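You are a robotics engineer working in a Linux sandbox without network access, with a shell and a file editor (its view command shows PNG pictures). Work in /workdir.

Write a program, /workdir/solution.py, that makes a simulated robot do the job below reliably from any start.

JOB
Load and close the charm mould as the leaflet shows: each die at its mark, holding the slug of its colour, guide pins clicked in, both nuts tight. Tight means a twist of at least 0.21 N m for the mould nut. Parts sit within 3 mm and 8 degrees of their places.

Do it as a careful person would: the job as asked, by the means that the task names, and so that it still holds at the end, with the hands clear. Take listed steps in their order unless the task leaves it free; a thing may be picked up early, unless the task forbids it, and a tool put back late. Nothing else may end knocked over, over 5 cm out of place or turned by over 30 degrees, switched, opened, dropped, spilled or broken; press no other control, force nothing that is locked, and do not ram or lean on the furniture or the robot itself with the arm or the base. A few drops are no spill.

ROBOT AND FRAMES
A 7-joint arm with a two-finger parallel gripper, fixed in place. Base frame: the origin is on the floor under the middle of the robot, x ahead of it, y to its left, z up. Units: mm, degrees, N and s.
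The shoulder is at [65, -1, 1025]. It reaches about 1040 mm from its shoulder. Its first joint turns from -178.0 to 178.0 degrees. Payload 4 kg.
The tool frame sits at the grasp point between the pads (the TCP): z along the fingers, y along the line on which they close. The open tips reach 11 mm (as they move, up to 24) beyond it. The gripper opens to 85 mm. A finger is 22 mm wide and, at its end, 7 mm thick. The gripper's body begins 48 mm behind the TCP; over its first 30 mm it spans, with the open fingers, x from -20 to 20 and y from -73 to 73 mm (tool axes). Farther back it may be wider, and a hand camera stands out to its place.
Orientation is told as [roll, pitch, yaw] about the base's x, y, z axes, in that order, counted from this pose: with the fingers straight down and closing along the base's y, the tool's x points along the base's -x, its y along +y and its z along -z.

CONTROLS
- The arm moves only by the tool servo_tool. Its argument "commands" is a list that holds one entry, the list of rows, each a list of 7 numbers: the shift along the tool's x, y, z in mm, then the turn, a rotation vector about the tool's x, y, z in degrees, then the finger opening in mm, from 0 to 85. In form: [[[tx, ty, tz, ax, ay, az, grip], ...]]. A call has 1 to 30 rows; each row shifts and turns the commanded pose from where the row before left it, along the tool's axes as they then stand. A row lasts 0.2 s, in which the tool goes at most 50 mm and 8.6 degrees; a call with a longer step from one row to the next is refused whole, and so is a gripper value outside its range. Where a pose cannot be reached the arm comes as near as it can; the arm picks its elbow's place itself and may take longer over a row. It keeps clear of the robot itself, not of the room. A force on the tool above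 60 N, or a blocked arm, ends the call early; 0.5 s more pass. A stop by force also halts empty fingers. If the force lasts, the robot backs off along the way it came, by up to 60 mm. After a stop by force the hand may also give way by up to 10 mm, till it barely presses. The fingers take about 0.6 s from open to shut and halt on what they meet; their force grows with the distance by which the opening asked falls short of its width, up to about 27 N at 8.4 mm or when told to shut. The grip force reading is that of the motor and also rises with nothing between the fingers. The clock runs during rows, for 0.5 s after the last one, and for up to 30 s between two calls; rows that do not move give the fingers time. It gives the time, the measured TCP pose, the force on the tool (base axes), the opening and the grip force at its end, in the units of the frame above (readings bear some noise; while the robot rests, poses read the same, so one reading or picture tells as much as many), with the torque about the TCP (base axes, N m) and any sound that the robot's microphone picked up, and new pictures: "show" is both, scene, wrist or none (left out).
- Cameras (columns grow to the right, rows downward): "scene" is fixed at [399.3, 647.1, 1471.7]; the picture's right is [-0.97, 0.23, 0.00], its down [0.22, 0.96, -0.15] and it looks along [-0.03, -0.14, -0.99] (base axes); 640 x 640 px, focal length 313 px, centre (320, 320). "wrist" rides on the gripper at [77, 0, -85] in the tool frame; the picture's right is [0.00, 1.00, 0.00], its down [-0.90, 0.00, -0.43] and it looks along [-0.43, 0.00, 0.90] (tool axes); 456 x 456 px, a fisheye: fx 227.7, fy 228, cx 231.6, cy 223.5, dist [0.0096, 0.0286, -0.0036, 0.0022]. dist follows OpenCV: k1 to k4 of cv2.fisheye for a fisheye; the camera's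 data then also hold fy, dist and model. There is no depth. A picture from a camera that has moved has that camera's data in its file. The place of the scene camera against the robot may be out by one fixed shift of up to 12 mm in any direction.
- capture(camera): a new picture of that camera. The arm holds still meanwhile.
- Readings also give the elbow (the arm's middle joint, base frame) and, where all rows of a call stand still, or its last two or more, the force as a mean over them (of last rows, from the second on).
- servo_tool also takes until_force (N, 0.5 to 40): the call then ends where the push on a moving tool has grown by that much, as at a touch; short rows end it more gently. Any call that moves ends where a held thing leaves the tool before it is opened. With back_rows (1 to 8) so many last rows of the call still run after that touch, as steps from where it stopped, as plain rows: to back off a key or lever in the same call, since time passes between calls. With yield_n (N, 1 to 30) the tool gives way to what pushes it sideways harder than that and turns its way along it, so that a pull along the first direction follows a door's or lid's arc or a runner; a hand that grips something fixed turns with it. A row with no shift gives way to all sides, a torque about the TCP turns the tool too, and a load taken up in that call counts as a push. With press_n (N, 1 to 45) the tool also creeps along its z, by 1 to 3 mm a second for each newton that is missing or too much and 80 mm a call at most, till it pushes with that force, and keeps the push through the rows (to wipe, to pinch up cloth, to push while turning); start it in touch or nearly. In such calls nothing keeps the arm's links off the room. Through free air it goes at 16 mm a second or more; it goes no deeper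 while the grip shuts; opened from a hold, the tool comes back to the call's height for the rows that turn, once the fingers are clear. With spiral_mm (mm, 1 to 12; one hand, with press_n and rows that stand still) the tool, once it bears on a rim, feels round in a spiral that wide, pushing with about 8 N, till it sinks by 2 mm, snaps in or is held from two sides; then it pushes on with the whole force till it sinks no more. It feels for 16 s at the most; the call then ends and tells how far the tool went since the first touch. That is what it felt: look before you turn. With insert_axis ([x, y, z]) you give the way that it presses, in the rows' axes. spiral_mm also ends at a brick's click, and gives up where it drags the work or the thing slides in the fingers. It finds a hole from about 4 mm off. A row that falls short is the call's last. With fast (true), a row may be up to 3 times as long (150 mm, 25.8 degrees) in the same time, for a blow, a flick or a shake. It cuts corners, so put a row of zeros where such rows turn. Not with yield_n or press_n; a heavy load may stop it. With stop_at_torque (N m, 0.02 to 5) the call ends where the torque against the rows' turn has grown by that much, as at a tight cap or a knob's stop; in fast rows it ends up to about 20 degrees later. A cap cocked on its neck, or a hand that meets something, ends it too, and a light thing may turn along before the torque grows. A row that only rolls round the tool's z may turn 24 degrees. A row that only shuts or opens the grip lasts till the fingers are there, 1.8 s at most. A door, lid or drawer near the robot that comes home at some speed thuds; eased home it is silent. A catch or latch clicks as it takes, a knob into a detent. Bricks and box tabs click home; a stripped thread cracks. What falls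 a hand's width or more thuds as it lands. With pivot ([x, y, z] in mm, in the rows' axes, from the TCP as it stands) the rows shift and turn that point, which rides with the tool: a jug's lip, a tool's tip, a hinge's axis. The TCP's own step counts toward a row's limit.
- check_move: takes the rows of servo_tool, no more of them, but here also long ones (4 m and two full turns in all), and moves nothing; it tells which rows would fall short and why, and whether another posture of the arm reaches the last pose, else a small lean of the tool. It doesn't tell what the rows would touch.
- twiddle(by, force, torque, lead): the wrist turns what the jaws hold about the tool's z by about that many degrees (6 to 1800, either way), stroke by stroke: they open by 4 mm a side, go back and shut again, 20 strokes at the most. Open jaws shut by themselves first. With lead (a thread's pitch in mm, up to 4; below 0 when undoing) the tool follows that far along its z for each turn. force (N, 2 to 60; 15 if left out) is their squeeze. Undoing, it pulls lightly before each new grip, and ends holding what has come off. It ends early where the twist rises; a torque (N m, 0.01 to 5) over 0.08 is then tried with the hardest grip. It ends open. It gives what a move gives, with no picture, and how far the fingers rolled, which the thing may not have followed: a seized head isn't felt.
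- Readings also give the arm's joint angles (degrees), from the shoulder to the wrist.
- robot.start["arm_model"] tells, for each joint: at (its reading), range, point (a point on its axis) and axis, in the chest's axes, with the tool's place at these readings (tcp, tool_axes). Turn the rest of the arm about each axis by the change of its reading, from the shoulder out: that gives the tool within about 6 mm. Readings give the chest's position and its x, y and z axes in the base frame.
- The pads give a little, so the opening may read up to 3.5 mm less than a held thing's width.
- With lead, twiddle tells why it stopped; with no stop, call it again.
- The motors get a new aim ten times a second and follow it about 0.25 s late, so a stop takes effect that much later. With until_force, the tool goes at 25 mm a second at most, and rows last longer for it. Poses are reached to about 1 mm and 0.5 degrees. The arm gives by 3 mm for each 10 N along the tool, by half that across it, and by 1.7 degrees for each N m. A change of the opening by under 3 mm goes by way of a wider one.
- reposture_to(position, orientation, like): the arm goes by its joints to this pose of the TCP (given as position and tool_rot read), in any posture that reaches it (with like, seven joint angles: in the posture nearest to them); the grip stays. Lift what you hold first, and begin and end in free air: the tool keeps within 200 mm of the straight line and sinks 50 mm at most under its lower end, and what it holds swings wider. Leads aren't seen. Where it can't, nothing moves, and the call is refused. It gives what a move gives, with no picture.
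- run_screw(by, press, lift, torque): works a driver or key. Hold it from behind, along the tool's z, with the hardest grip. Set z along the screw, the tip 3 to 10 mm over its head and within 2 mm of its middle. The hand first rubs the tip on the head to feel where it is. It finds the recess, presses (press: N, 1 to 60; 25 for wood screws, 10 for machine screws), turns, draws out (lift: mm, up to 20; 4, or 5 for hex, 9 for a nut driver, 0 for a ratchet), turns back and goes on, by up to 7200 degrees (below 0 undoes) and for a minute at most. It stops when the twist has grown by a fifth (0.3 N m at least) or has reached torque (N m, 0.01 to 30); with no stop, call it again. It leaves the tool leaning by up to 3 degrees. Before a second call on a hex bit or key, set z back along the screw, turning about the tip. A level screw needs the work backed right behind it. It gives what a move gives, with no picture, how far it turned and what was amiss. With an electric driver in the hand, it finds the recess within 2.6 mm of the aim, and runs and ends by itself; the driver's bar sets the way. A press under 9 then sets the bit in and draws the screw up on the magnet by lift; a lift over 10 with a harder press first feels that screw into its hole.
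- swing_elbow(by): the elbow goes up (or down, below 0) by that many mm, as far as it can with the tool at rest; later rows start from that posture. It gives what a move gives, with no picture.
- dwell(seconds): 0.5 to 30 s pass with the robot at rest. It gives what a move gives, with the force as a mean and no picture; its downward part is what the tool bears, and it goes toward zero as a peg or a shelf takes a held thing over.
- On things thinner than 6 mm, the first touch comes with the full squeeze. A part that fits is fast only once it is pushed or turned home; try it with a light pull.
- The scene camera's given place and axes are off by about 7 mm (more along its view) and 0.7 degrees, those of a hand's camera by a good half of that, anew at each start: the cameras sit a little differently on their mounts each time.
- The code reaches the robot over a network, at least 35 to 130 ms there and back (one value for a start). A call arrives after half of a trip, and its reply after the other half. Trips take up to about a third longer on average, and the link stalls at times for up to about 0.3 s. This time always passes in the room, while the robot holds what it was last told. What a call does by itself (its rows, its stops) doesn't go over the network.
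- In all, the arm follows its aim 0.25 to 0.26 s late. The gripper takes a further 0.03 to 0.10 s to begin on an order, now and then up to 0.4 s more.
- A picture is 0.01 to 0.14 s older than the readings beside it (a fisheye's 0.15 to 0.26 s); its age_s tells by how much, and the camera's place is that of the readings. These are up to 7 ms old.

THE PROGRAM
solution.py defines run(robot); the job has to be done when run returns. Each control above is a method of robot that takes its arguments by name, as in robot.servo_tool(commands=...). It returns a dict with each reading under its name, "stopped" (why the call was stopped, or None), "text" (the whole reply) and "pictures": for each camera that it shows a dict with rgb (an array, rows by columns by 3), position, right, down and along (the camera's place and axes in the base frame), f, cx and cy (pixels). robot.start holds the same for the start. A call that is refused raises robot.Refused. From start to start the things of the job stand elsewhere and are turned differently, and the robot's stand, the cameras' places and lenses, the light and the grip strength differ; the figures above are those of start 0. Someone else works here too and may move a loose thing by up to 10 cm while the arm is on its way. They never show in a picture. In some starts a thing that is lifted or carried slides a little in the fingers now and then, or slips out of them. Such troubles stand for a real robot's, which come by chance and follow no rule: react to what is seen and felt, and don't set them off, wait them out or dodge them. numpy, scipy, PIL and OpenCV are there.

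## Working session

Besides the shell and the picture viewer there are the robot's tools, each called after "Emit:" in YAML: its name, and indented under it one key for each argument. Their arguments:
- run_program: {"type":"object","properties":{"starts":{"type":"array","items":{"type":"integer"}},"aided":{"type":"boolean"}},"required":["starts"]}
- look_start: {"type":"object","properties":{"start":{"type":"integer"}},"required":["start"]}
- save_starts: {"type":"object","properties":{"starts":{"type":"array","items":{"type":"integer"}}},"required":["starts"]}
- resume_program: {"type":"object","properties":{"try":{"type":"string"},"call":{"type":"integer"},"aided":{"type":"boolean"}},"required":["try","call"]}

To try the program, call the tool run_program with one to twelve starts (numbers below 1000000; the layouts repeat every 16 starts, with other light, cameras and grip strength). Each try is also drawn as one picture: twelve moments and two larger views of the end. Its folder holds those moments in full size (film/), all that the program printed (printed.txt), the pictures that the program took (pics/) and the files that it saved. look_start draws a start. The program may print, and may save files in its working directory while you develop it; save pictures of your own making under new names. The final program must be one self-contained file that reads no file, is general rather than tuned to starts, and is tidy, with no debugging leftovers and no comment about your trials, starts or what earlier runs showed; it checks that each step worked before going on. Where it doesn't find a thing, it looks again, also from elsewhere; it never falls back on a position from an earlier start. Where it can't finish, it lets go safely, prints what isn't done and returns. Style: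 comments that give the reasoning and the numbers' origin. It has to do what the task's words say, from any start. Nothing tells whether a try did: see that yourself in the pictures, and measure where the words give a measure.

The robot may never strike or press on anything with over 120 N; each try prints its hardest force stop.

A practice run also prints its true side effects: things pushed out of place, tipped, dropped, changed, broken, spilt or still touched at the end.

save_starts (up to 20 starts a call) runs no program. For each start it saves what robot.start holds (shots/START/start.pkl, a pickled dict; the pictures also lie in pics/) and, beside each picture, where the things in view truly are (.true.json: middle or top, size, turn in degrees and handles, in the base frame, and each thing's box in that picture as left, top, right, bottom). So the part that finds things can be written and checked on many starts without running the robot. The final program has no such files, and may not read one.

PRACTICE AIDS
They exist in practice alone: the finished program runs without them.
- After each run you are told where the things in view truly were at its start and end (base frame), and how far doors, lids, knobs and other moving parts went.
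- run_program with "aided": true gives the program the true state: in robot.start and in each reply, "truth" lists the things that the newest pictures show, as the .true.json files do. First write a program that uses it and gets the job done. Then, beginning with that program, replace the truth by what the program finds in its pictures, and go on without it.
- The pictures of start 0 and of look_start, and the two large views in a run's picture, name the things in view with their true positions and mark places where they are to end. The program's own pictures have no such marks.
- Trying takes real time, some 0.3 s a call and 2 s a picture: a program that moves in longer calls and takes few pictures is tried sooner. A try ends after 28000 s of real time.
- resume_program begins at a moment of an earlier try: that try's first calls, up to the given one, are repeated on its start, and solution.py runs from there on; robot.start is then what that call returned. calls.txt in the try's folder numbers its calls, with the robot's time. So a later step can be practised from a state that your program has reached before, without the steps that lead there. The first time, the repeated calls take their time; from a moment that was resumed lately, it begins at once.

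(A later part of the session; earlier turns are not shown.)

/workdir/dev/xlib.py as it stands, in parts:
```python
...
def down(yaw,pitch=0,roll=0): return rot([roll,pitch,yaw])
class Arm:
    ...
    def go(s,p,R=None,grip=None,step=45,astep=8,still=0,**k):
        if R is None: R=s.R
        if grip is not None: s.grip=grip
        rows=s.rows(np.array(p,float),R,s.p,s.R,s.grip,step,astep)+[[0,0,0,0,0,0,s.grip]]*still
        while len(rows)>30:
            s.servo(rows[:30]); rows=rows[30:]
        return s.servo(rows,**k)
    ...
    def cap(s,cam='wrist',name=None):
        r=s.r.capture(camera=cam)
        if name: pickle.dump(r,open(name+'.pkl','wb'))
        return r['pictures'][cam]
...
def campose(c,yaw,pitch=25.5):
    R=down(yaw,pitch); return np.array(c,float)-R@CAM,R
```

Emit:
run_program:
  starts: [0]
  aided: true

```text
start 0: the program ran to its end; ended at 17 s after 20 calls; force stops 0; side effects: none; picture: runs/003_start0/film.png
truly, at the start (base frame, mm): mould base middle [327.0, 625.0, 822.0], turned -135.0 degrees; heart die middle [475.0, 318.0, 800.0], turned -45.0 degrees; plastic slug middle [457.0, 416.0, 796.0], turned -45.0 degrees; star die middle [286.0, 426.0, 791.0], turned 119.0 degrees; plastic slug middle [530.0, 342.0, 796.0], turned -45.0 degrees; flower die middle [463.0, 250.0, 791.0], turned -157.0 degrees; plastic slug middle [420.0, 453.0, 796.0], turned -45.0 degrees; butterfly die middle [430.0, 364.0, 800.0], turned -45.0 degrees; plastic slug middle [493.0, 379.0, 796.0], turned -45.0 degrees; pressure plate middle [555.0, 428.0, 814.0], turned -45.0 degrees; steel collar middle [431.0, 300.0, 785.0], turned 178.0 degrees; steel collar middle [527.0, 184.0, 785.0], turned 125.0 degrees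; guide pin middle [696.0, 301.0, 817.0], turned -45.0 degrees; mould nut middle [567.0, 232.0, 794.0], turned -45.0 degrees; guide pin middle [658.0, 262.0, 817.0], turned -45.0 degrees; mould nut middle [614.0, 202.0, 794.0], turned -104.0 degrees
truly, at the end (base frame, mm): mould base middle [327.0, 625.0, 822.0], turned -135.0 degrees; heart die middle [475.0, 318.0, 800.0], turned -45.0 degrees; plastic slug middle [457.0, 416.0, 796.0], turned -45.0 degrees; star die middle [286.0, 426.0, 791.0], turned 119.0 degrees; plastic slug middle [530.0, 342.0, 796.0], turned -45.0 degrees; flower die middle [463.0, 250.0, 791.0], turned -157.0 degrees; plastic slug middle [420.0, 453.0, 796.0], turned -45.0 degrees; butterfly die middle [430.0, 364.0, 800.0], turned -45.0 degrees; plastic slug middle [493.0, 379.0, 796.0], turned -45.0 degrees; pressure plate middle [555.0, 428.0, 814.0], turned -45.0 degrees; steel collar middle [431.0, 300.0, 785.0], turned 178.0 degrees; steel collar middle [527.0, 184.0, 785.0], turned 125.0 degrees; guide pin middle [696.0, 301.0, 817.0], turned -45.0 degrees; mould nut middle [567.0, 232.0, 794.0], turned -45.0 degrees; guide pin middle [658.0, 262.0, 817.0], turned -45.0 degrees; mould nut middle [614.0, 202.0, 794.0], turned -104.0 degrees
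, 'truth', 'pictures'])
 3.8 [52.9, 738.5, 1034.2] [0.2, -35.0, 61.9] F [0.4, -0.5, -1.0] T [0.04, -0.03, -0.03] w 85.4 0.0 stop None {"joints allow a turn about the tool's z of": [350.0, -50.0]}
[  52.50039667  738.73888545 1034.53746183]
taken
dict_keys(['stopped', 'text', 'taken', 'truth', 'pictures'])
 4.8 [2.7, 782.0, 1014.6] [-0.1, -40.1, 61.9] F [0.7, 0.2, -0.2] T [0.01, 0.02, 0.02] w 85.4 0.1 stop None {"joints allow a turn about the tool's z of": [340.0, -60.0]}
[   3.34247112  780.32259715 1014.38086828]
taken
dict_keys(['stopped', 'text', 'taken', 'truth', 'pictures'])
 6.1 [112.2, 739.7, 1013.9] [0.4, -40.2, 61.9] F [-1.3, 0.0, 0.0] T [0.01, -0.05, -0.03] w 85.4 0.0 stop None {"joints allow a turn about the tool's z of": [360.0, -60.0]}
[ 113.34247112  740.32259715 1014.38086828]
taken
dict_keys(['stopped', 'text', 'taken', 'truth', 'pictures'])
 9.7 [227.5, 574.5, 1032.6] [-0.2, 12.7, 44.8] F [0.0, -0.8, 0.4] T [0.02, 0.02, 0.01] w 85.4 0.1 stop None {'out of reach, approached as far as the arm can': 'row 5 (row 5: joint 6 at its end (1 is at the shoulder); short by 39.0 mm and 3.0 degrees)', "joints allow a turn about the tool's z of": [330.0, -20.0]}
[350.94486113 648.94486113 970.42223195]
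 10.6 [233.9, 576.6, 1024.2] [0.3, 12.9, 45.0] F [-0.5, 0.1, 0.4] T [-0.02, 0.02, 0.01] w 85.4 0.1 stop None {'out of reach, approached as far as the arm can': 'row 1 (row 1: joint 6 at its end (1 is at the shoulder); short by 33.0 mm and 2.0 degrees)', "joints allow a turn about the tool's z of": [330.0, -20.0]}
[350.94486113 648.94486113 870.42223195]
 13.2 [424.7, 430.5, 984.8] [0.0, 21.1, 45.0] F [0.7, 0.1, 0.8] T [-0.02, 0.03, 0.01] w 85.4 0.0 stop None {'out of reach, approached as far as the arm can': 'row 6 (row 6: joint 6, 7 at its end (1 is at the shoulder); short by 11.0 mm and 1.0 degrees)', "joints allow a turn about the tool's z of": [350.0, 0.0]}
[503.94486113 373.94486113 970.42223195]
 14.7 [474.2, 363.1, 851.0] [-0.1, 25.1, 45.0] F [0.2, 1.5, 0.1] T [0.0, 0.01, 0.01] w 85.4 0.0 stop None {"joints allow a turn about the tool's z of": [360.0, 0.0]}
[473.94486113 363.94486113 850.42223195]
 16.6 [541.6, 325.5, 858.5] [-0.1, 24.9, 45.0] F [0.0, 0.9, 0.2] T [0.01, -0.03, -0.04] w 85.4 0.1 stop None {'out of reach, approached as far as the arm can': 'row 3 (row 3: joint 6, 7 at its end (1 is at the shoulder); short by 38.0 mm and 0.0 degrees)', "joints allow a turn about the tool's z of": [360.0, 0.0]}
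[643.94486113 273.94486113 870.42223195]
```

```bash
cd /workdir/runs/003_start0; ls . pics film; cat calls.txt; head -c 1500 printed.txt; cd /workdir; cat > dev/mont.py <<'E'
import sys,cv2,numpy as np
out=sys.argv[1]; cols=int(sys.argv[2]); sc=float(sys.argv[3]); fs=sys.argv[4:]
ims=[cv2.imread(f) for f in fs]
h,w=ims[0].shape[:2]; h=int(h*sc); w=int(w*sc)
ims=[cv2.resize(i,(w,h),interpolation=cv2.INTER_CUBIC if sc>1 else cv2.INTER_AREA) for i in ims]
for i,f in zip(ims,fs): cv2.putText(i,f.split('/')[-1][:-4],(4,14),0,.45,(0,255,255),1)
while len(ims)%cols: ims.append(np.zeros_like(ims[0]))
cv2.imwrite(out,np.vstack([np.hstack(ims[i:i+cols]) for i in range(0,len(ims),cols)]))
E
python3 dev/mont.py pics/a.png 2 1.5 $(ls runs/003_start0/pics/*wrist.png | head -5 | tail -4)
```

```text
.:
calls.txt
film
film.png
pics
printed.txt
solution.py

film:
00_0s.png
01_0s.png
02_6s.png
03_6s.png
04_6s.png
05_6s.png
06_6s.png
07_13s.png
08_13s.png
09_13s.png
10_17s.png
11_17s.png

pics:
000_scene.json
000_scene.png
000_wrist.json
000_wrist.png
002_wrist.json
002_wrist.png
004_wrist.json
004_wrist.png
006_wrist.json
006_wrist.png
009_wrist.json
009_wrist.png
010_scene.json
010_scene.png
013_wrist.json
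013_wrist.png
015_wrist.json
015_wrist.png
018_wrist.json
018_wrist.png
020_wrist.json
020_wrist.png
022_wrist.json
022_wrist.png
1 2.4 s servo_tool
2 2.5 s capture
3 3.8 s servo_tool
4 3.8 s capture
5 4.8 s servo_tool
6 4.9 s capture
7 6.1 s servo_tool
8 6.1 s capture
9 6.2 s capture
10 8.0 s servo_tool
11 9.7 s servo_tool
12 9.8 s capture
13 10.6 s servo_tool
14 10.6 s capture
15 13.2 s servo_tool
16 13.3 s capture
17 14.7 s servo_tool
18 14.7 s capture
19 16.6 s servo_tool
20 16.6 s capture
dict_keys(['stopped', 'text', 'clock', 'position', 'tool_rot', 'contact_force', 'ft_torque', 'grip_width', 'finger_force', 'joint angles', 'elbow', 'chest position', 'chest axes', 'truth', 'pictures', 'arm_model'])
 2.4 [21.5, 655.2, 1095.0] [-0.3, -29.9, 62.2] F [-0.2, -0.1, -0.2] T [0.0, 0.05, 0.02] w 85.4 0.0 stop None {"joints allow a turn about the tool's z of": [0.0, -50.0]}
[  21.2587625   656.40371121 1094.88784068]
taken
dict_keys(['stopped', 'text', 'taken', 'truth', 'pictures'])
 3.8 [52.9, 738.5, 1034.2] [0.2, -35.0, 61.9] F [0.4, -0.5, -1.0] T [0.04, -0.03, -0.03] w 85.4 0.0 stop None {"joints allow a turn about the tool's z of": [350.0, -50.0]}
[  52.50039667  738.73888545 1034.53746183]
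taken
dict_keys(['stopped', 'text', 'taken', 'truth', 'pictures'])
 4.8 [2.7, 782.0, 1014.6] [-0.1, -40.1, 61.9] F [0.7, 0.2, -0.2] T [0.01, 0.02, 0.02] w 85.4 0.1 stop None {"joints allow a turn about the tool's z of": [340.0, -60.0]}
[   3.34247112  780.32259715 1014.38086828]
taken
dict_keys(['stopped', 'text', 'taken', 'truth', 'pictures'])
 6.1 [112.2, 739.7, 1013.9] [0.4, -40.2, 61.9] F [-1.3, 0.0, 0.0] T [0.01, -0.05, -0.03] w 85.4 0.0 stop None {"joints allow a turn about the tool's z of": [360.0, -60.0]}
[ 113.34247112  740.32259715 1014.38086828]
taken
dict_keys(['stopped', 'text', 'taken', 'truth', 'pictures'])
 9.7 [227.5, 574.5, 1032.6] [-0.2, 12.7, 44.8] F [0.0, -0.8, 0.4] T [0.02, 0.02, 0.01] w 85.4 0.1 stop None {'out of reach, approached as far as the arm can': 
```

View /workdir/pics/a.png

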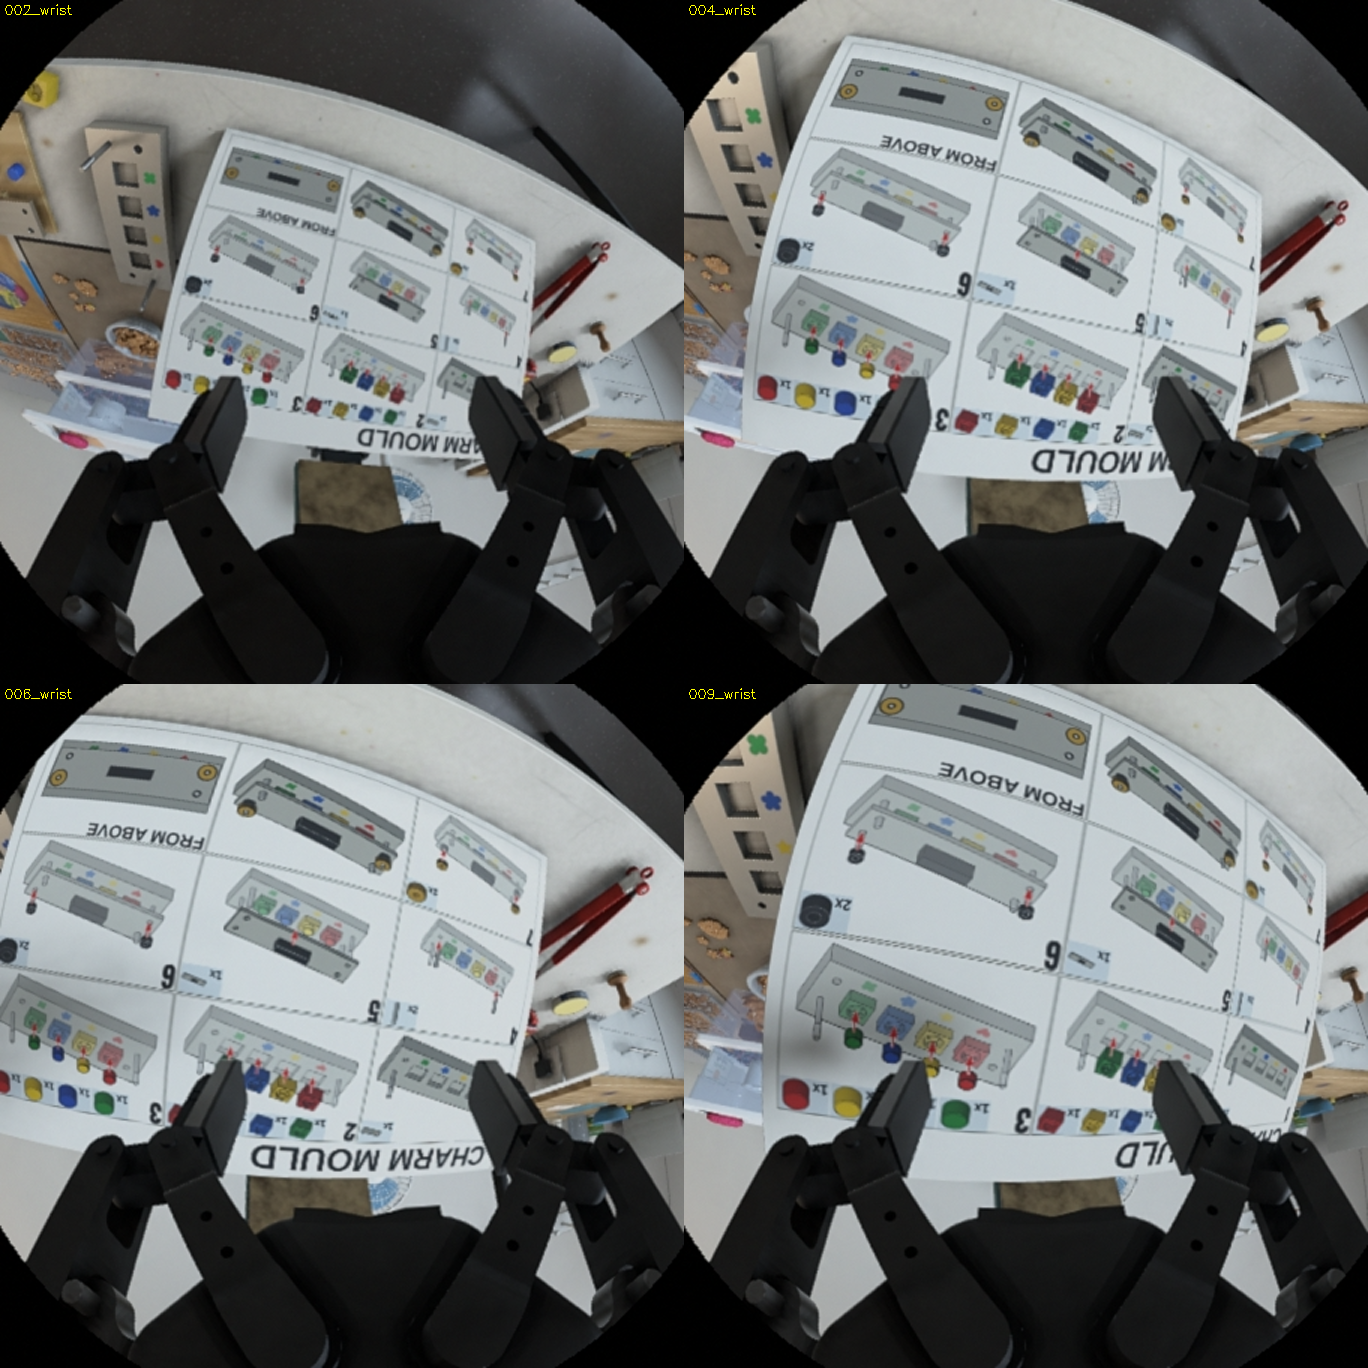

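```bash
cd /workdir; python3 dev/mont.py pics/a.png 2 1.5 $(ls runs/003_start0/pics/*wrist.png | tail -4); python3 -c "
import cv2
i=cv2.imread('runs/003_start0/pics/009_wrist.png')[::-1,::-1][130:456,20:420]
cv2.imwrite('pics/b.png',cv2.resize(i,None,fx=3,fy=3,interpolation=cv2.INTER_CUBIC))"
```

```text
(no output)
```

View /workdir/pics/a.png

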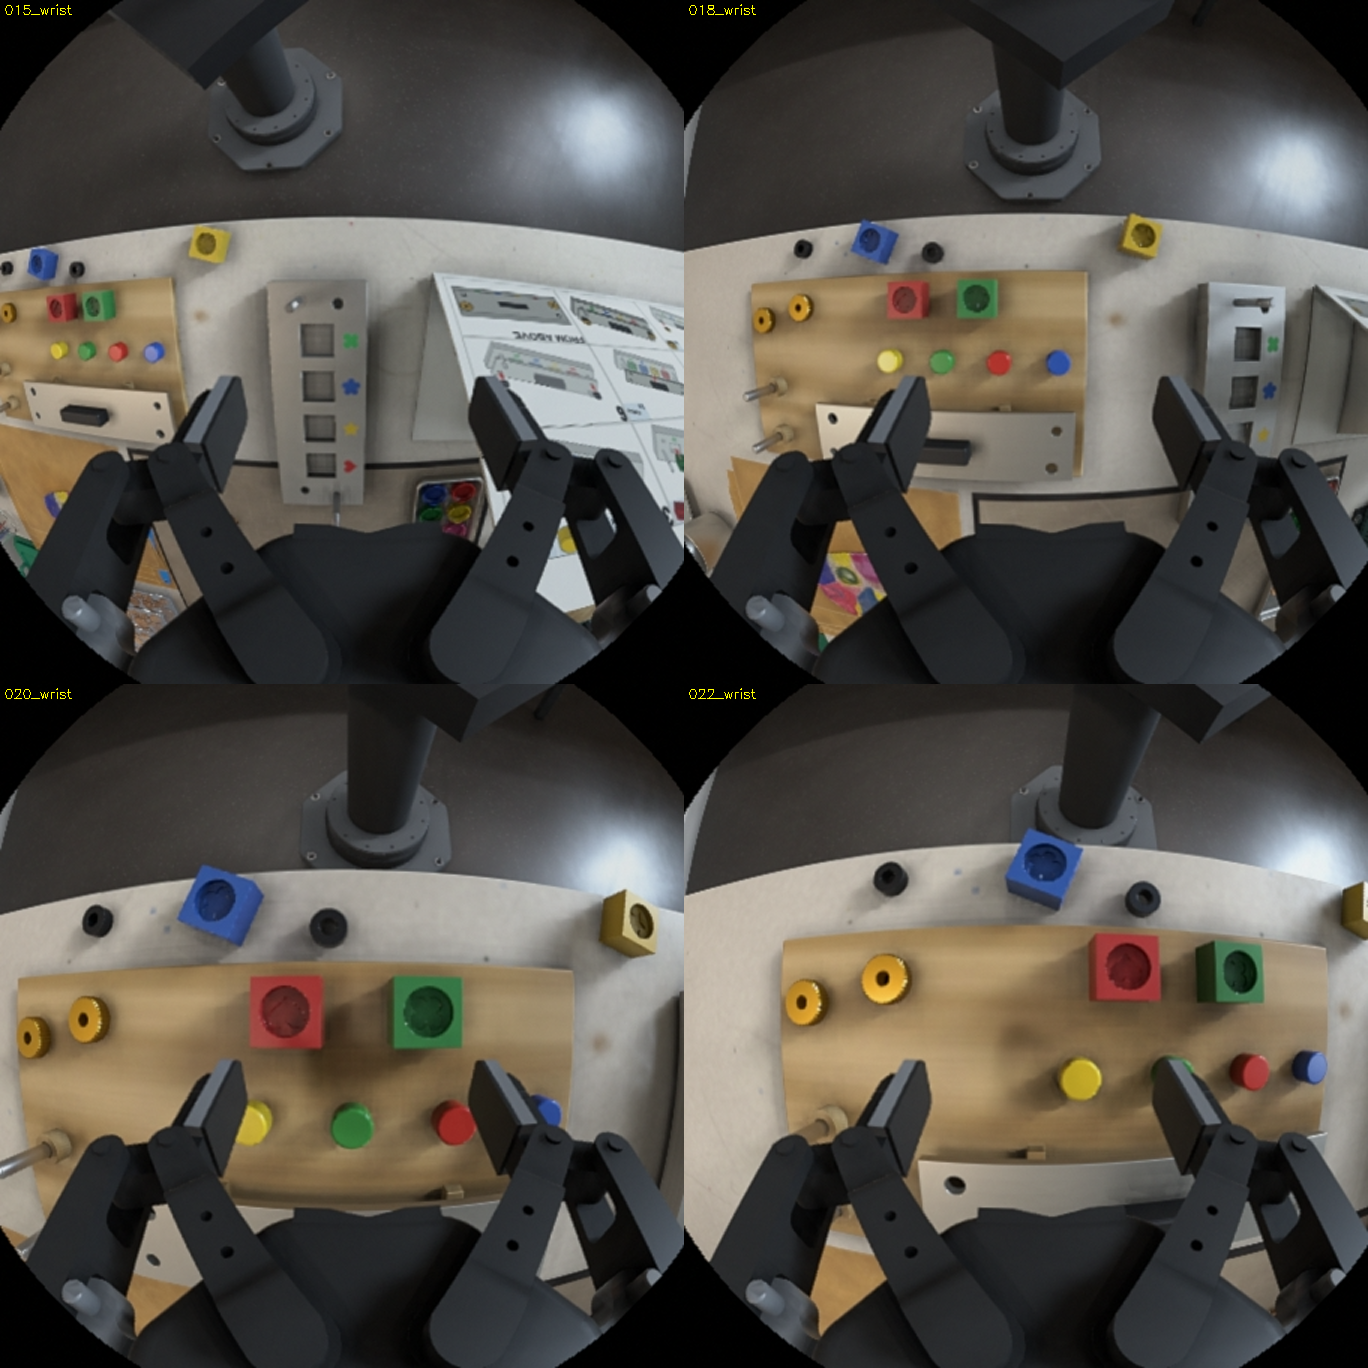

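View /workdir/pics/b.png

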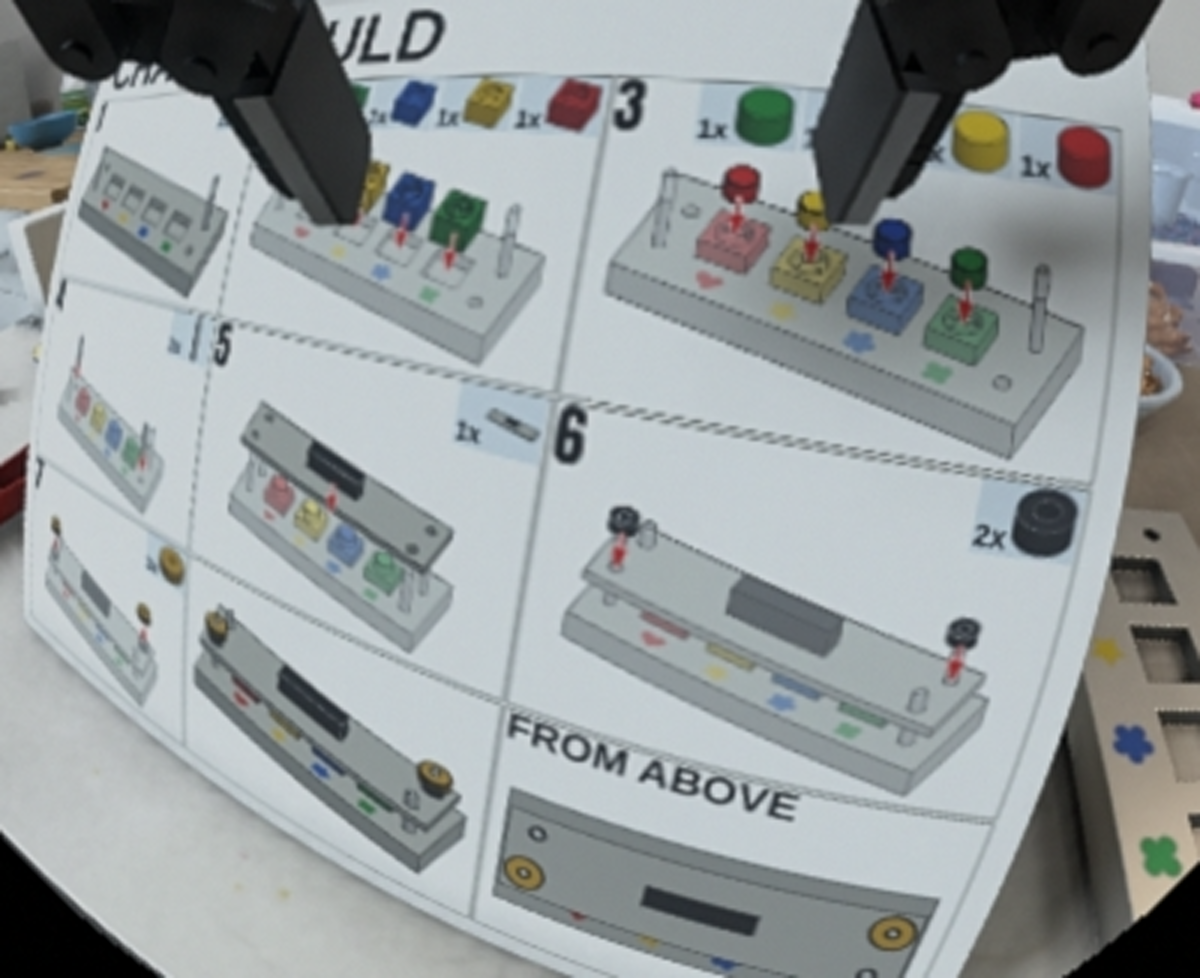

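View /workdir/runs/003_start0/film.png

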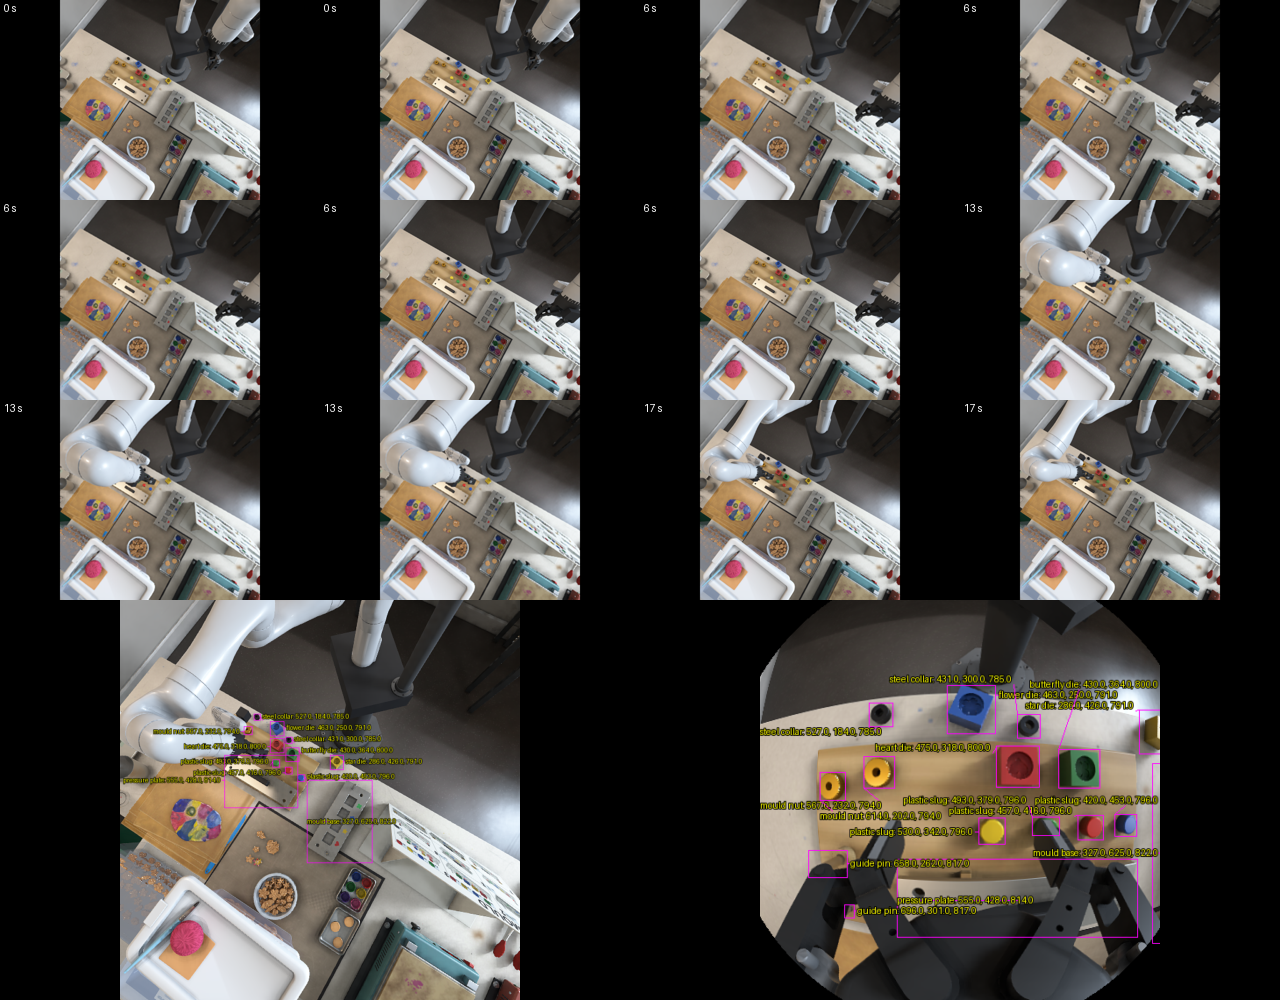

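```bash
cd /workdir; cat shots/*/pics/*.true.json | python3 -c "
import sys,json,re
s=sys.stdin.read()
d=json.JSONDecoder();i=0;keys={}
while i<len(s):
    o,j=d.raw_decode(s[i:]);i+=j
    while i<len(s) and s[i].isspace(): i+=1
    for t in o['things']: keys.setdefault(t['name'],set()).update(t.keys()); keys[t['name']].add(str(t['size']))
for k,v in keys.items(): print(k,v)
"; cat runs/003_start0/pics/020_wrist.json; python3 - <<'E'
import pickle
for s in range(16):
    d=pickle.load(open(f'/workdir/shots/{s}/start.pkl','rb'))
    w=d['pictures']['wrist']
    print(s,{k:(v if k!='rgb' else v.shape) for k,v in w.items() if k not in('position','right','down','along','model')})
E
```

```text
mould base {'yaw', 'tilt', '[260.0, 96.0, 84.0]', 'name', 'foot_top_z', 'centre', 'box', 'size'}
heart die {'yaw', 'tilt', '[32.0, 32.0, 23.0]', 'name', 'foot_top_z', 'centre', 'box', 'size'}
plastic slug {'yaw', 'tilt', '[21.0, 20.0, 15.0]', 'name', 'foot_top_z', 'centre', 'box', 'size'}
star die {'yaw', 'tilt', '[32.0, 32.0, 23.0]', 'name', 'foot_top_z', 'centre', 'box', 'size'}
flower die {'yaw', 'tilt', '[32.0, 32.0, 23.0]', 'name', 'foot_top_z', 'centre', 'box', 'size'}
butterfly die {'yaw', 'tilt', '[32.0, 32.0, 23.0]', 'name', 'foot_top_z', 'centre', 'box', 'size'}
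pressure plate {'[256.0, 68.0, 30.0]', 'yaw', 'tilt', 'name', 'foot_top_z', 'centre', 'box', 'size'}
steel collar {'[20.0, 20.0, 10.0]', 'yaw', 'tilt', 'name', 'foot_top_z', 'centre', 'box', 'size'}
guide pin {'yaw', 'tilt', '[10.0, 10.0, 56.0]', 'name', 'foot_top_z', 'centre', 'box', 'size'}
mould nut {'[28.0, 28.0, 11.0]', 'yaw', 'tilt', 'name', 'foot_top_z', 'centre', 'box', 'size'}
mould parts board {'[370.0, 200.0, 23.0]', 'yaw', 'tilt', 'name', 'foot_top_z', 'centre', 'box', 'size'}
{"position": [452.0, 338.9, 959.6], "right": [-0.7077, 0.7065, -0.0033], "down": [0.7065, 0.7077, 0.0069], "along": [0.0072, 0.0025, -1.0], "f": 227.7, "cx": 231.6, "cy": 223.5, "fy": 228.0, "dist": [0.0096, 0.0286, -0.0036, 0.0022], "model": "fisheye", "age_s": 0.204}0 {'f': 227.7, 'cx': 231.6, 'cy': 223.5, 'fy': 228.0, 'dist': array([ 0.0096,  0.0286, -0.0036,  0.0022]), 'age_s': 0.195, 'rgb': (456, 456, 3)}
1 {'f': 227.7, 'cx': 231.6, 'cy': 223.5, 'fy': 228.0, 'dist': array([ 0.0096,  0.0286, -0.0036,  0.0022]), 'age_s': 0.235, 'rgb': (456, 456, 3)}
2 {'f': 227.7, 'cx': 231.6, 'cy': 223.5, 'fy': 228.0, 'dist': array([ 0.0096,  0.0286, -0.0036,  0.0022]), 'age_s': 0.194, 'rgb': (456, 456, 3)}
3 {'f': 227.7, 'cx': 231.6, 'cy': 223.5, 'fy': 228.0, 'dist': array([ 0.0096,  0.0286, -0.0036,  0.0022]), 'age_s': 0.19, 'rgb': (456, 456, 3)}
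4 {'f': 227.7, 'cx': 231.6, 'cy': 223.5, 'fy': 228.0, 'dist': array([ 0.0096,  0.0286, -0.0036,  0.0022]), 'age_s': 0.197, 'rgb': (456, 456, 3)}
5 {'f': 227.7, 'cx': 231.6, 'cy': 223.5, 'fy': 228.0, 'dist': array([ 0.0096,  0.0286, -0.0036,  0.0022]), 'age_s': 0.211, 'rgb': (456, 456, 3)}
6 {'f': 227.7, 'cx': 231.6, 'cy': 223.5, 'fy': 228.0, 'dist': array([ 0.0096,  0.0286, -0.0036,  0.0022]), 'age_s': 0.217, 'rgb': (456, 456, 3)}
7 {'f': 227.7, 'cx': 231.6, 'cy': 223.5, 'fy': 228.0, 'dist': array([ 0.0096,  0.0286, -0.0036,  0.0022]), 'age_s': 0.166, 'rgb': (456, 456, 3)}
8 {'f': 227.7, 'cx': 231.6, 'cy': 223.5, 'fy': 228.0, 'dist': array([ 0.0096,  0.0286, -0.0036,  0.0022]), 'age_s': 0.198, 'rgb': (456, 456, 3)}
9 {'f': 227.7, 'cx': 231.6, 'cy': 223.5, 'fy': 228.0, 'dist': array([ 0.0096,  0.0286, -0.0036,  0.0022]), 'age_s': 0.184, 'rgb': (456, 456, 3)}
10 {'f': 227.7, 'cx': 231.6, 'cy': 223.5, 'fy': 228.0, 'dist': array([ 0.0096,  0.0286, -0.0036,  0.0022]), 'age_s': 0.25, 'rgb': (456, 456, 3)}
11 {'f': 227.7, 'cx': 231.6, 'cy': 223.5, 'fy': 228.0, 'dist': array([ 0.0096,  0.0286, -0.0036,  0.0022]), 'age_s': 0.181, 'rgb': (456, 456, 3)}
12 {'f': 227.7, 'cx': 231.6, 'cy': 223.5, 'fy': 228.0, 'dist': array([ 0.0096,  0.0286, -0.0036,  0.0022]), 'age_s': 0.169, 'rgb': (456, 456, 3)}
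13 {'f': 227.7, 'cx': 231.6, 'cy': 223.5, 'fy': 228.0, 'dist': array([ 0.0096,  0.0286, -0.0036,  0.0022]), 'age_s': 0.164, 'rgb': (456, 456, 3)}
14 {'f': 227.7, 'cx': 231.6, 'cy': 223.5, 'fy': 228.0, 'dist': array([ 0.0096,  0.0286, -0.0036,  0.0022]), 'age_s': 0.181, 'rgb': (456, 456, 3)}
15 {'f': 227.7, 'cx': 231.6, 'cy': 223.5, 'fy': 228.0, 'dist': array([ 0.0096,  0.0286, -0.0036,  0.0022]), 'age_s': 0.247, 'rgb': (456, 456, 3)}
```

```bash
cd /workdir/dev; cat > x2.py <<'E'
def run(robot):
    a=Arm(robot)
    log=[]
    def shot(c,yaw,pitch=25.5):
        p,R=campose(c,yaw,pitch)
        a.go(p,R,still=2); pic=a.cap()
        log.append(dict(pic=pic,read={k:v for k,v in a.last.items() if k!='pictures'}))
        print(len(log)-1,np.round(p,1),a.last['position'],a.last['tool_rot'],a.last['joint angles'],[k for k in a.last if 'reach' in k])
    a.go([350,450,1080],down(-45))
    for y in (-45,-135,-225): 
        shot([430,430,1120],y)
    shot([430,430,1120],-300,10)
    shot([430,430,1120],-225,0)
    shot([327,625,1040],-225)
    shot([327,625,1040],-135)
    shot([327,625,1040],-45)
    shot([270,565,990],-45)
    shot([390,690,990],-45)
    shot([327,625,990],-45,-10)
    shot([400,450,1050],-135)
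    shot([286,426,925],-135)
    shot([430,364,930],-135)
    shot([475,318,930],-135)
    shot([463,250,930],-135)
    shot([567,232,930],-135)
    shot([567,232,1000],-135)
    shot([680,280,980],-135)
    shot([740,340,960],-135,-10)
    shot([555,428,1000],-135)
    shot([640,510,940],-135,-20)
    pickle.dump(log,open('log.pkl','wb'))
E
cat xlib.py x2.py > ../solution.py
```

```text
(no output)
```

Emit:
run_program:
  starts: [0]

```text
start 0: the program ran to its end; ended at 55 s after 45 calls; force stops 0; side effects: none; picture: runs/004_start0/film.png
truly, at the start (base frame, mm): mould base middle [327.0, 625.0, 822.0], turned -135.0 degrees; heart die middle [475.0, 318.0, 800.0], turned -45.0 degrees; plastic slug middle [457.0, 416.0, 796.0], turned -45.0 degrees; star die middle [286.0, 426.0, 791.0], turned 119.0 degrees; plastic slug middle [530.0, 342.0, 796.0], turned -45.0 degrees; flower die middle [463.0, 250.0, 791.0], turned -157.0 degrees; plastic slug middle [420.0, 453.0, 796.0], turned -45.0 degrees; butterfly die middle [430.0, 364.0, 800.0], turned -45.0 degrees; plastic slug middle [493.0, 379.0, 796.0], turned -45.0 degrees; pressure plate middle [555.0, 428.0, 814.0], turned -45.0 degrees; steel collar middle [431.0, 300.0, 785.0], turned 178.0 degrees; steel collar middle [527.0, 184.0, 785.0], turned 125.0 degrees; guide pin middle [696.0, 301.0, 817.0], turned -45.0 degrees; mould nut middle [567.0, 232.0, 794.0], turned -45.0 degrees; guide pin middle [658.0, 262.0, 817.0], turned -45.0 degrees; mould nut middle [614.0, 202.0, 794.0], turned -104.0 degrees
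truly, at the end (base frame, mm): mould base middle [327.0, 625.0, 822.0], turned -135.0 degrees; heart die middle [475.0, 318.0, 800.0], turned -45.0 degrees; plastic slug middle [457.0, 416.0, 796.0], turned -45.0 degrees; star die middle [293.0, 424.0, 791.0], turned 130.0 degrees; plastic slug middle [530.0, 342.0, 796.0], turned -45.0 degrees; flower die middle [463.0, 250.0, 791.0], turned -157.0 degrees; plastic slug middle [420.0, 453.0, 796.0], turned -45.0 degrees; butterfly die middle [430.0, 364.0, 800.0], turned -45.0 degrees; plastic slug middle [493.0, 379.0, 796.0], turned -45.0 degrees; pressure plate middle [555.0, 428.0, 814.0], turned -45.0 degrees; steel collar middle [431.0, 300.0, 785.0], turned 178.0 degrees; steel collar middle [527.0, 184.0, 785.0], turned 125.0 degrees; guide pin middle [696.0, 301.0, 817.0], turned -45.0 degrees; mould nut middle [567.0, 232.0, 794.0], turned -45.0 degrees; guide pin middle [658.0, 262.0, 817.0], turned -45.0 degrees; mould nut middle [614.0, 202.0, 794.0], turned -104.0 degrees
407.4, 1011.5] [-0.2, 25.7, -135.1] [84.1, 19.3, 44.4, 100.8, -21.3, 40.7, 13.7] []
2 [ 406.7  453.3 1010.1] [406.4, 453.2, 1009.0] [0.3, 25.4, 134.9] [89.6, 55.3, 71.0, 54.7, -26.1, 93.3, -81.7] []
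3 [ 460.5  482.9 1022.9] [444.0, 472.7, 1018.2] [-2.5, 14.3, 82.1] [56.4, 60.5, 10.9, 13.4, 0.3, 117.3, -147.5] ['out of reach, approached as far as the arm can']
4 [ 375.6  484.4 1035. ] [375.5, 484.0, 1035.0] [0.0, 0.0, 134.9] [56.0, 38.8, -1.8, 52.8, 1.1, 88.4, -102.5] []
5 [303.7 648.3 930.1] [323.3, 603.1, 959.4] [0.0, 18.1, 135.1] [73.8, 70.8, 7.0, 2.2, 10.6, 114.8, -112.2] ['out of reach, approached as far as the arm can']
6 [303.7 601.7 930.1] [304.3, 600.8, 931.1] [0.2, 25.5, -135.1] [66.8, 37.7, -11.5, 81.3, 29.6, 42.5, -48.4] []
7 [350.3 601.7 930.1] [349.8, 601.8, 929.4] [-0.4, 25.6, -45.0] [34.7, 62.4, -57.6, 49.9, 25.6, 74.4, 63.9] []
8 [293.3 541.7 880.1] [293.3, 542.4, 879.9] [0.2, 25.7, -45.3] [25.9, 57.8, -59.0, 78.1, 27.5, 55.3, 56.8] []
9 [413.3 666.7 880.1] [411.9, 665.0, 880.7] [0.6, 25.3, -44.6] [51.7, 79.7, -54.1, 1.8, 28.8, 94.4, 79.0] []
10 [391.1 560.9 919.7] [392.3, 563.5, 920.3] [-0.4, -10.1, -44.8] [53.7, 63.2, -43.4, 34.3, 46.3, 96.0, 59.2] []
11 [376.7 426.7 940.1] [377.3, 426.4, 940.1] [-0.2, 25.6, -134.8] [34.0, 24.7, -29.7, 106.5, 36.0, 30.9, -41.4] []
12 [262.7 402.7 815.1] [261.4, 403.1, 815.7] [0.1, 25.5, -135.2] [92.7, 32.5, 29.5, 129.0, 71.0, -4.8, -97.5] []
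13 [406.7 340.7 820.1] [406.8, 341.1, 819.5] [0.1, 25.5, -135.0] [70.9, 35.4, 37.0, 124.3, 87.2, -20.7, -91.1] []
14 [451.7 294.7 820.1] [452.7, 294.4, 820.2] [0.1, 25.5, -135.0] [61.3, 36.1, 38.4, 123.2, 89.3, -26.3, -84.2] []
15 [439.7 226.7 820.1] [438.8, 226.6, 819.2] [0.0, 25.5, -135.1] [55.9, 34.0, 42.5, 131.6, 81.9, -31.5, -66.6] []
16 [543.7 208.7 820.1] [544.4, 209.6, 819.7] [-0.1, 25.3, -135.0] [45.6, 41.4, 43.2, 114.2, 97.8, -39.2, -80.3] []
17 [543.7 208.7 890.1] [543.7, 208.3, 891.2] [0.0, 25.6, -135.0] [50.1, 33.5, 49.3, 111.2, 113.2, -42.9, -94.9] []
18 [656.7 256.7 870.1] [656.4, 256.4, 869.7] [-0.1, 25.6, -135.0] [44.4, 48.5, 47.9, 87.2, 113.0, -51.2, -106.7] []
19 [675.9 275.9 889.7] [674.7, 274.4, 888.1] [0.0, -7.8, -134.9] [29.7, 73.0, 54.9, 11.2, 130.7, -107.5, -154.5] []
20 [531.7 404.7 890.1] [531.2, 406.2, 890.6] [0.2, 25.3, -135.0] [72.3, 45.4, 55.8, 94.4, 116.1, -45.5, -126.2] []
21 [568.3 438.3 886.5] [560.9, 431.0, 887.5] [-0.2, -10.1, -134.7] [43.7, 73.9, 47.5, 7.6, 135.0, -110.9, -172.4] ['out of reach, approached as far as the arm can']
```

```bash
cd /workdir; ls runs/004_start0; cat > dev/lm.py <<'E'
import sys,pickle,cv2,numpy as np
# lm.py log.pkl cols scale crop(x0,y0,x1,y1) idx...
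log=pickle.load(open(sys.argv[1],'rb')); cols=int(sys.argv[2]); sc=float(sys.argv[3]); x0,y0,x1,y1=map(int,sys.argv[4].split(','))
ims=[]
for i in map(int,sys.argv[5:]):
    im=cv2.resize(np.ascontiguousarray(log[i]['pic']['rgb'][y0:y1,x0:x1,::-1]),None,fx=sc,fy=sc,interpolation=cv2.INTER_CUBIC)
    cv2.putText(im,str(i),(4,16),0,.55,(0,255,255),1); ims.append(im)
while len(ims)%cols: ims.append(np.zeros_like(ims[0]))
cv2.imwrite('/workdir/pics/a.png',np.vstack([np.hstack(ims[i:i+cols]) for i in range(0,len(ims),cols)]))
E
python3 dev/lm.py runs/004_start0/log.pkl 2 1.6 0,0,456,370 7 8 9 10; cp pics/a.png pics/b.png;  python3 dev/lm.py runs/004_start0/log.pkl 3 4 180,170,285,275 12 13 14 15 16
```

```text
calls.txt
film
film.png
log.pkl
pics
printed.txt
solution.py
```

View /workdir/pics/b.png

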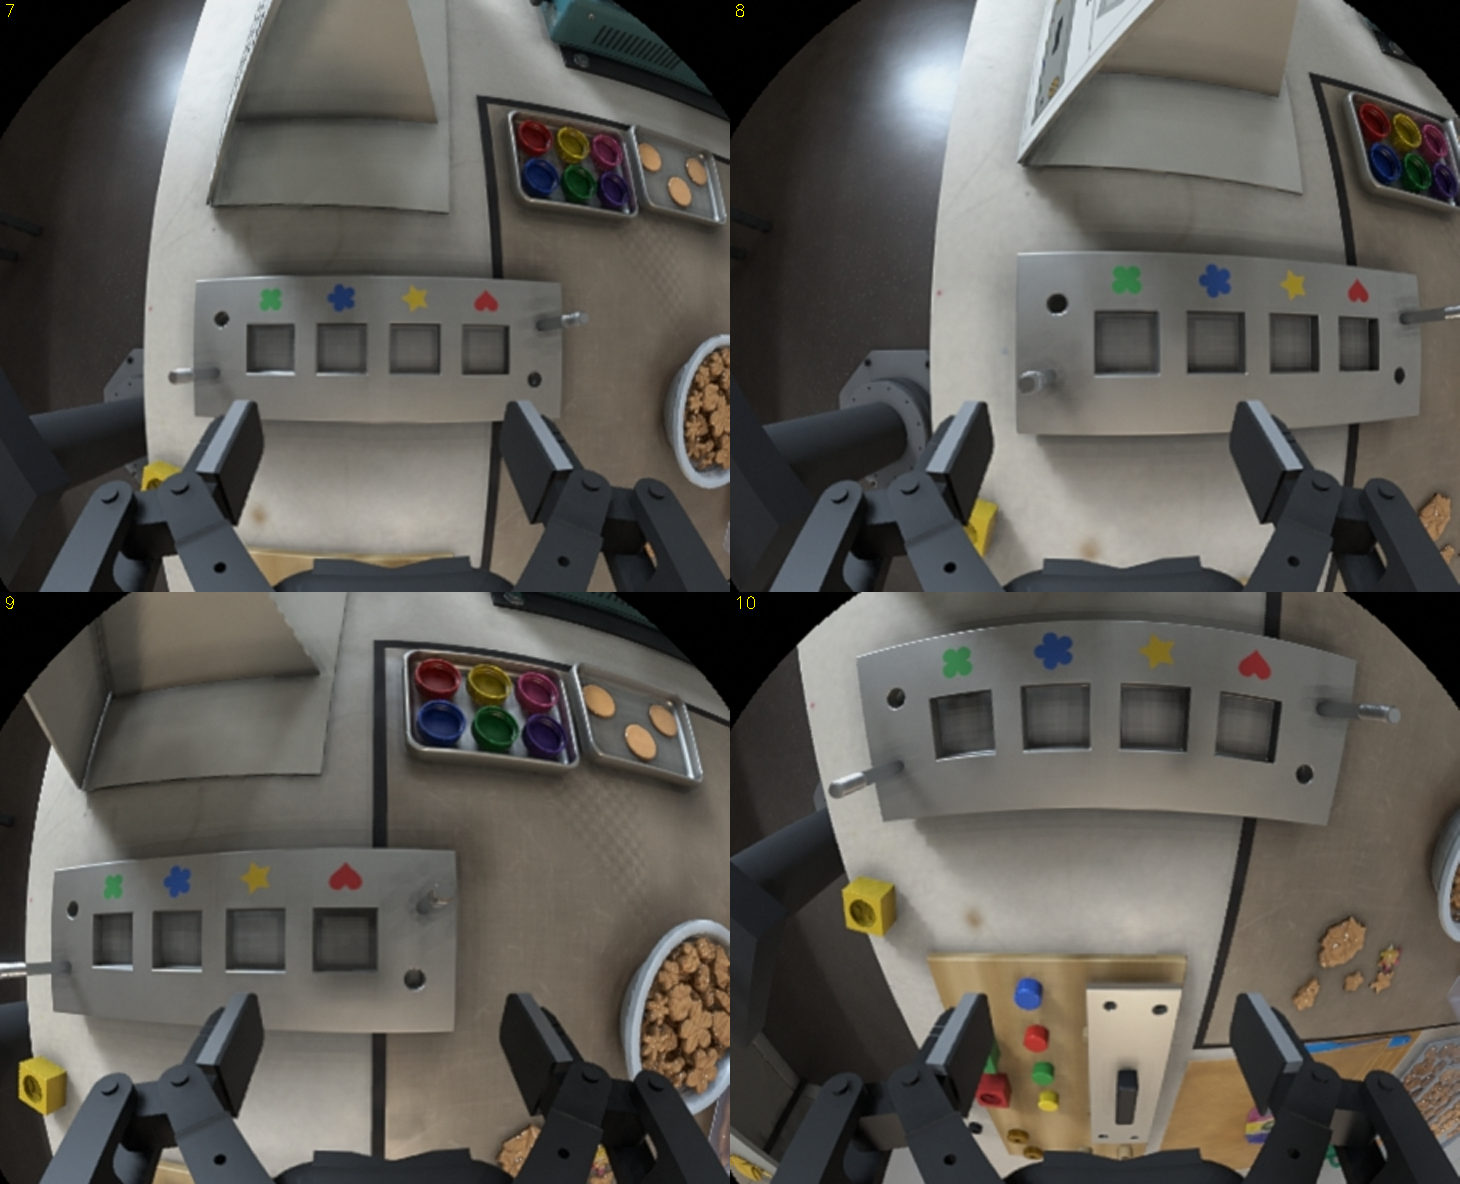

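View /workdir/pics/a.png

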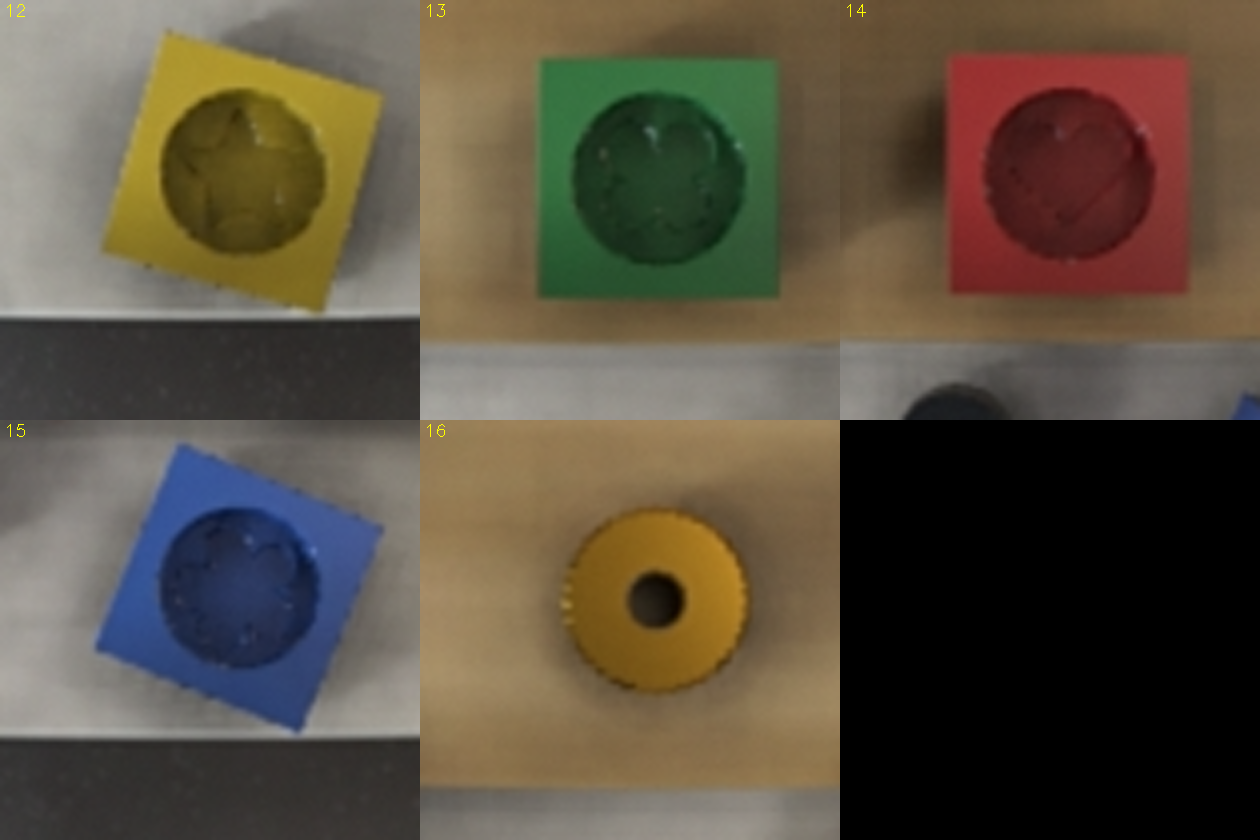

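```bash
cd /workdir; python3 dev/lm.py runs/004_start0/log.pkl 2 1.6 0,0,456,340 18 19 20 21
```

```text
(no output)
```

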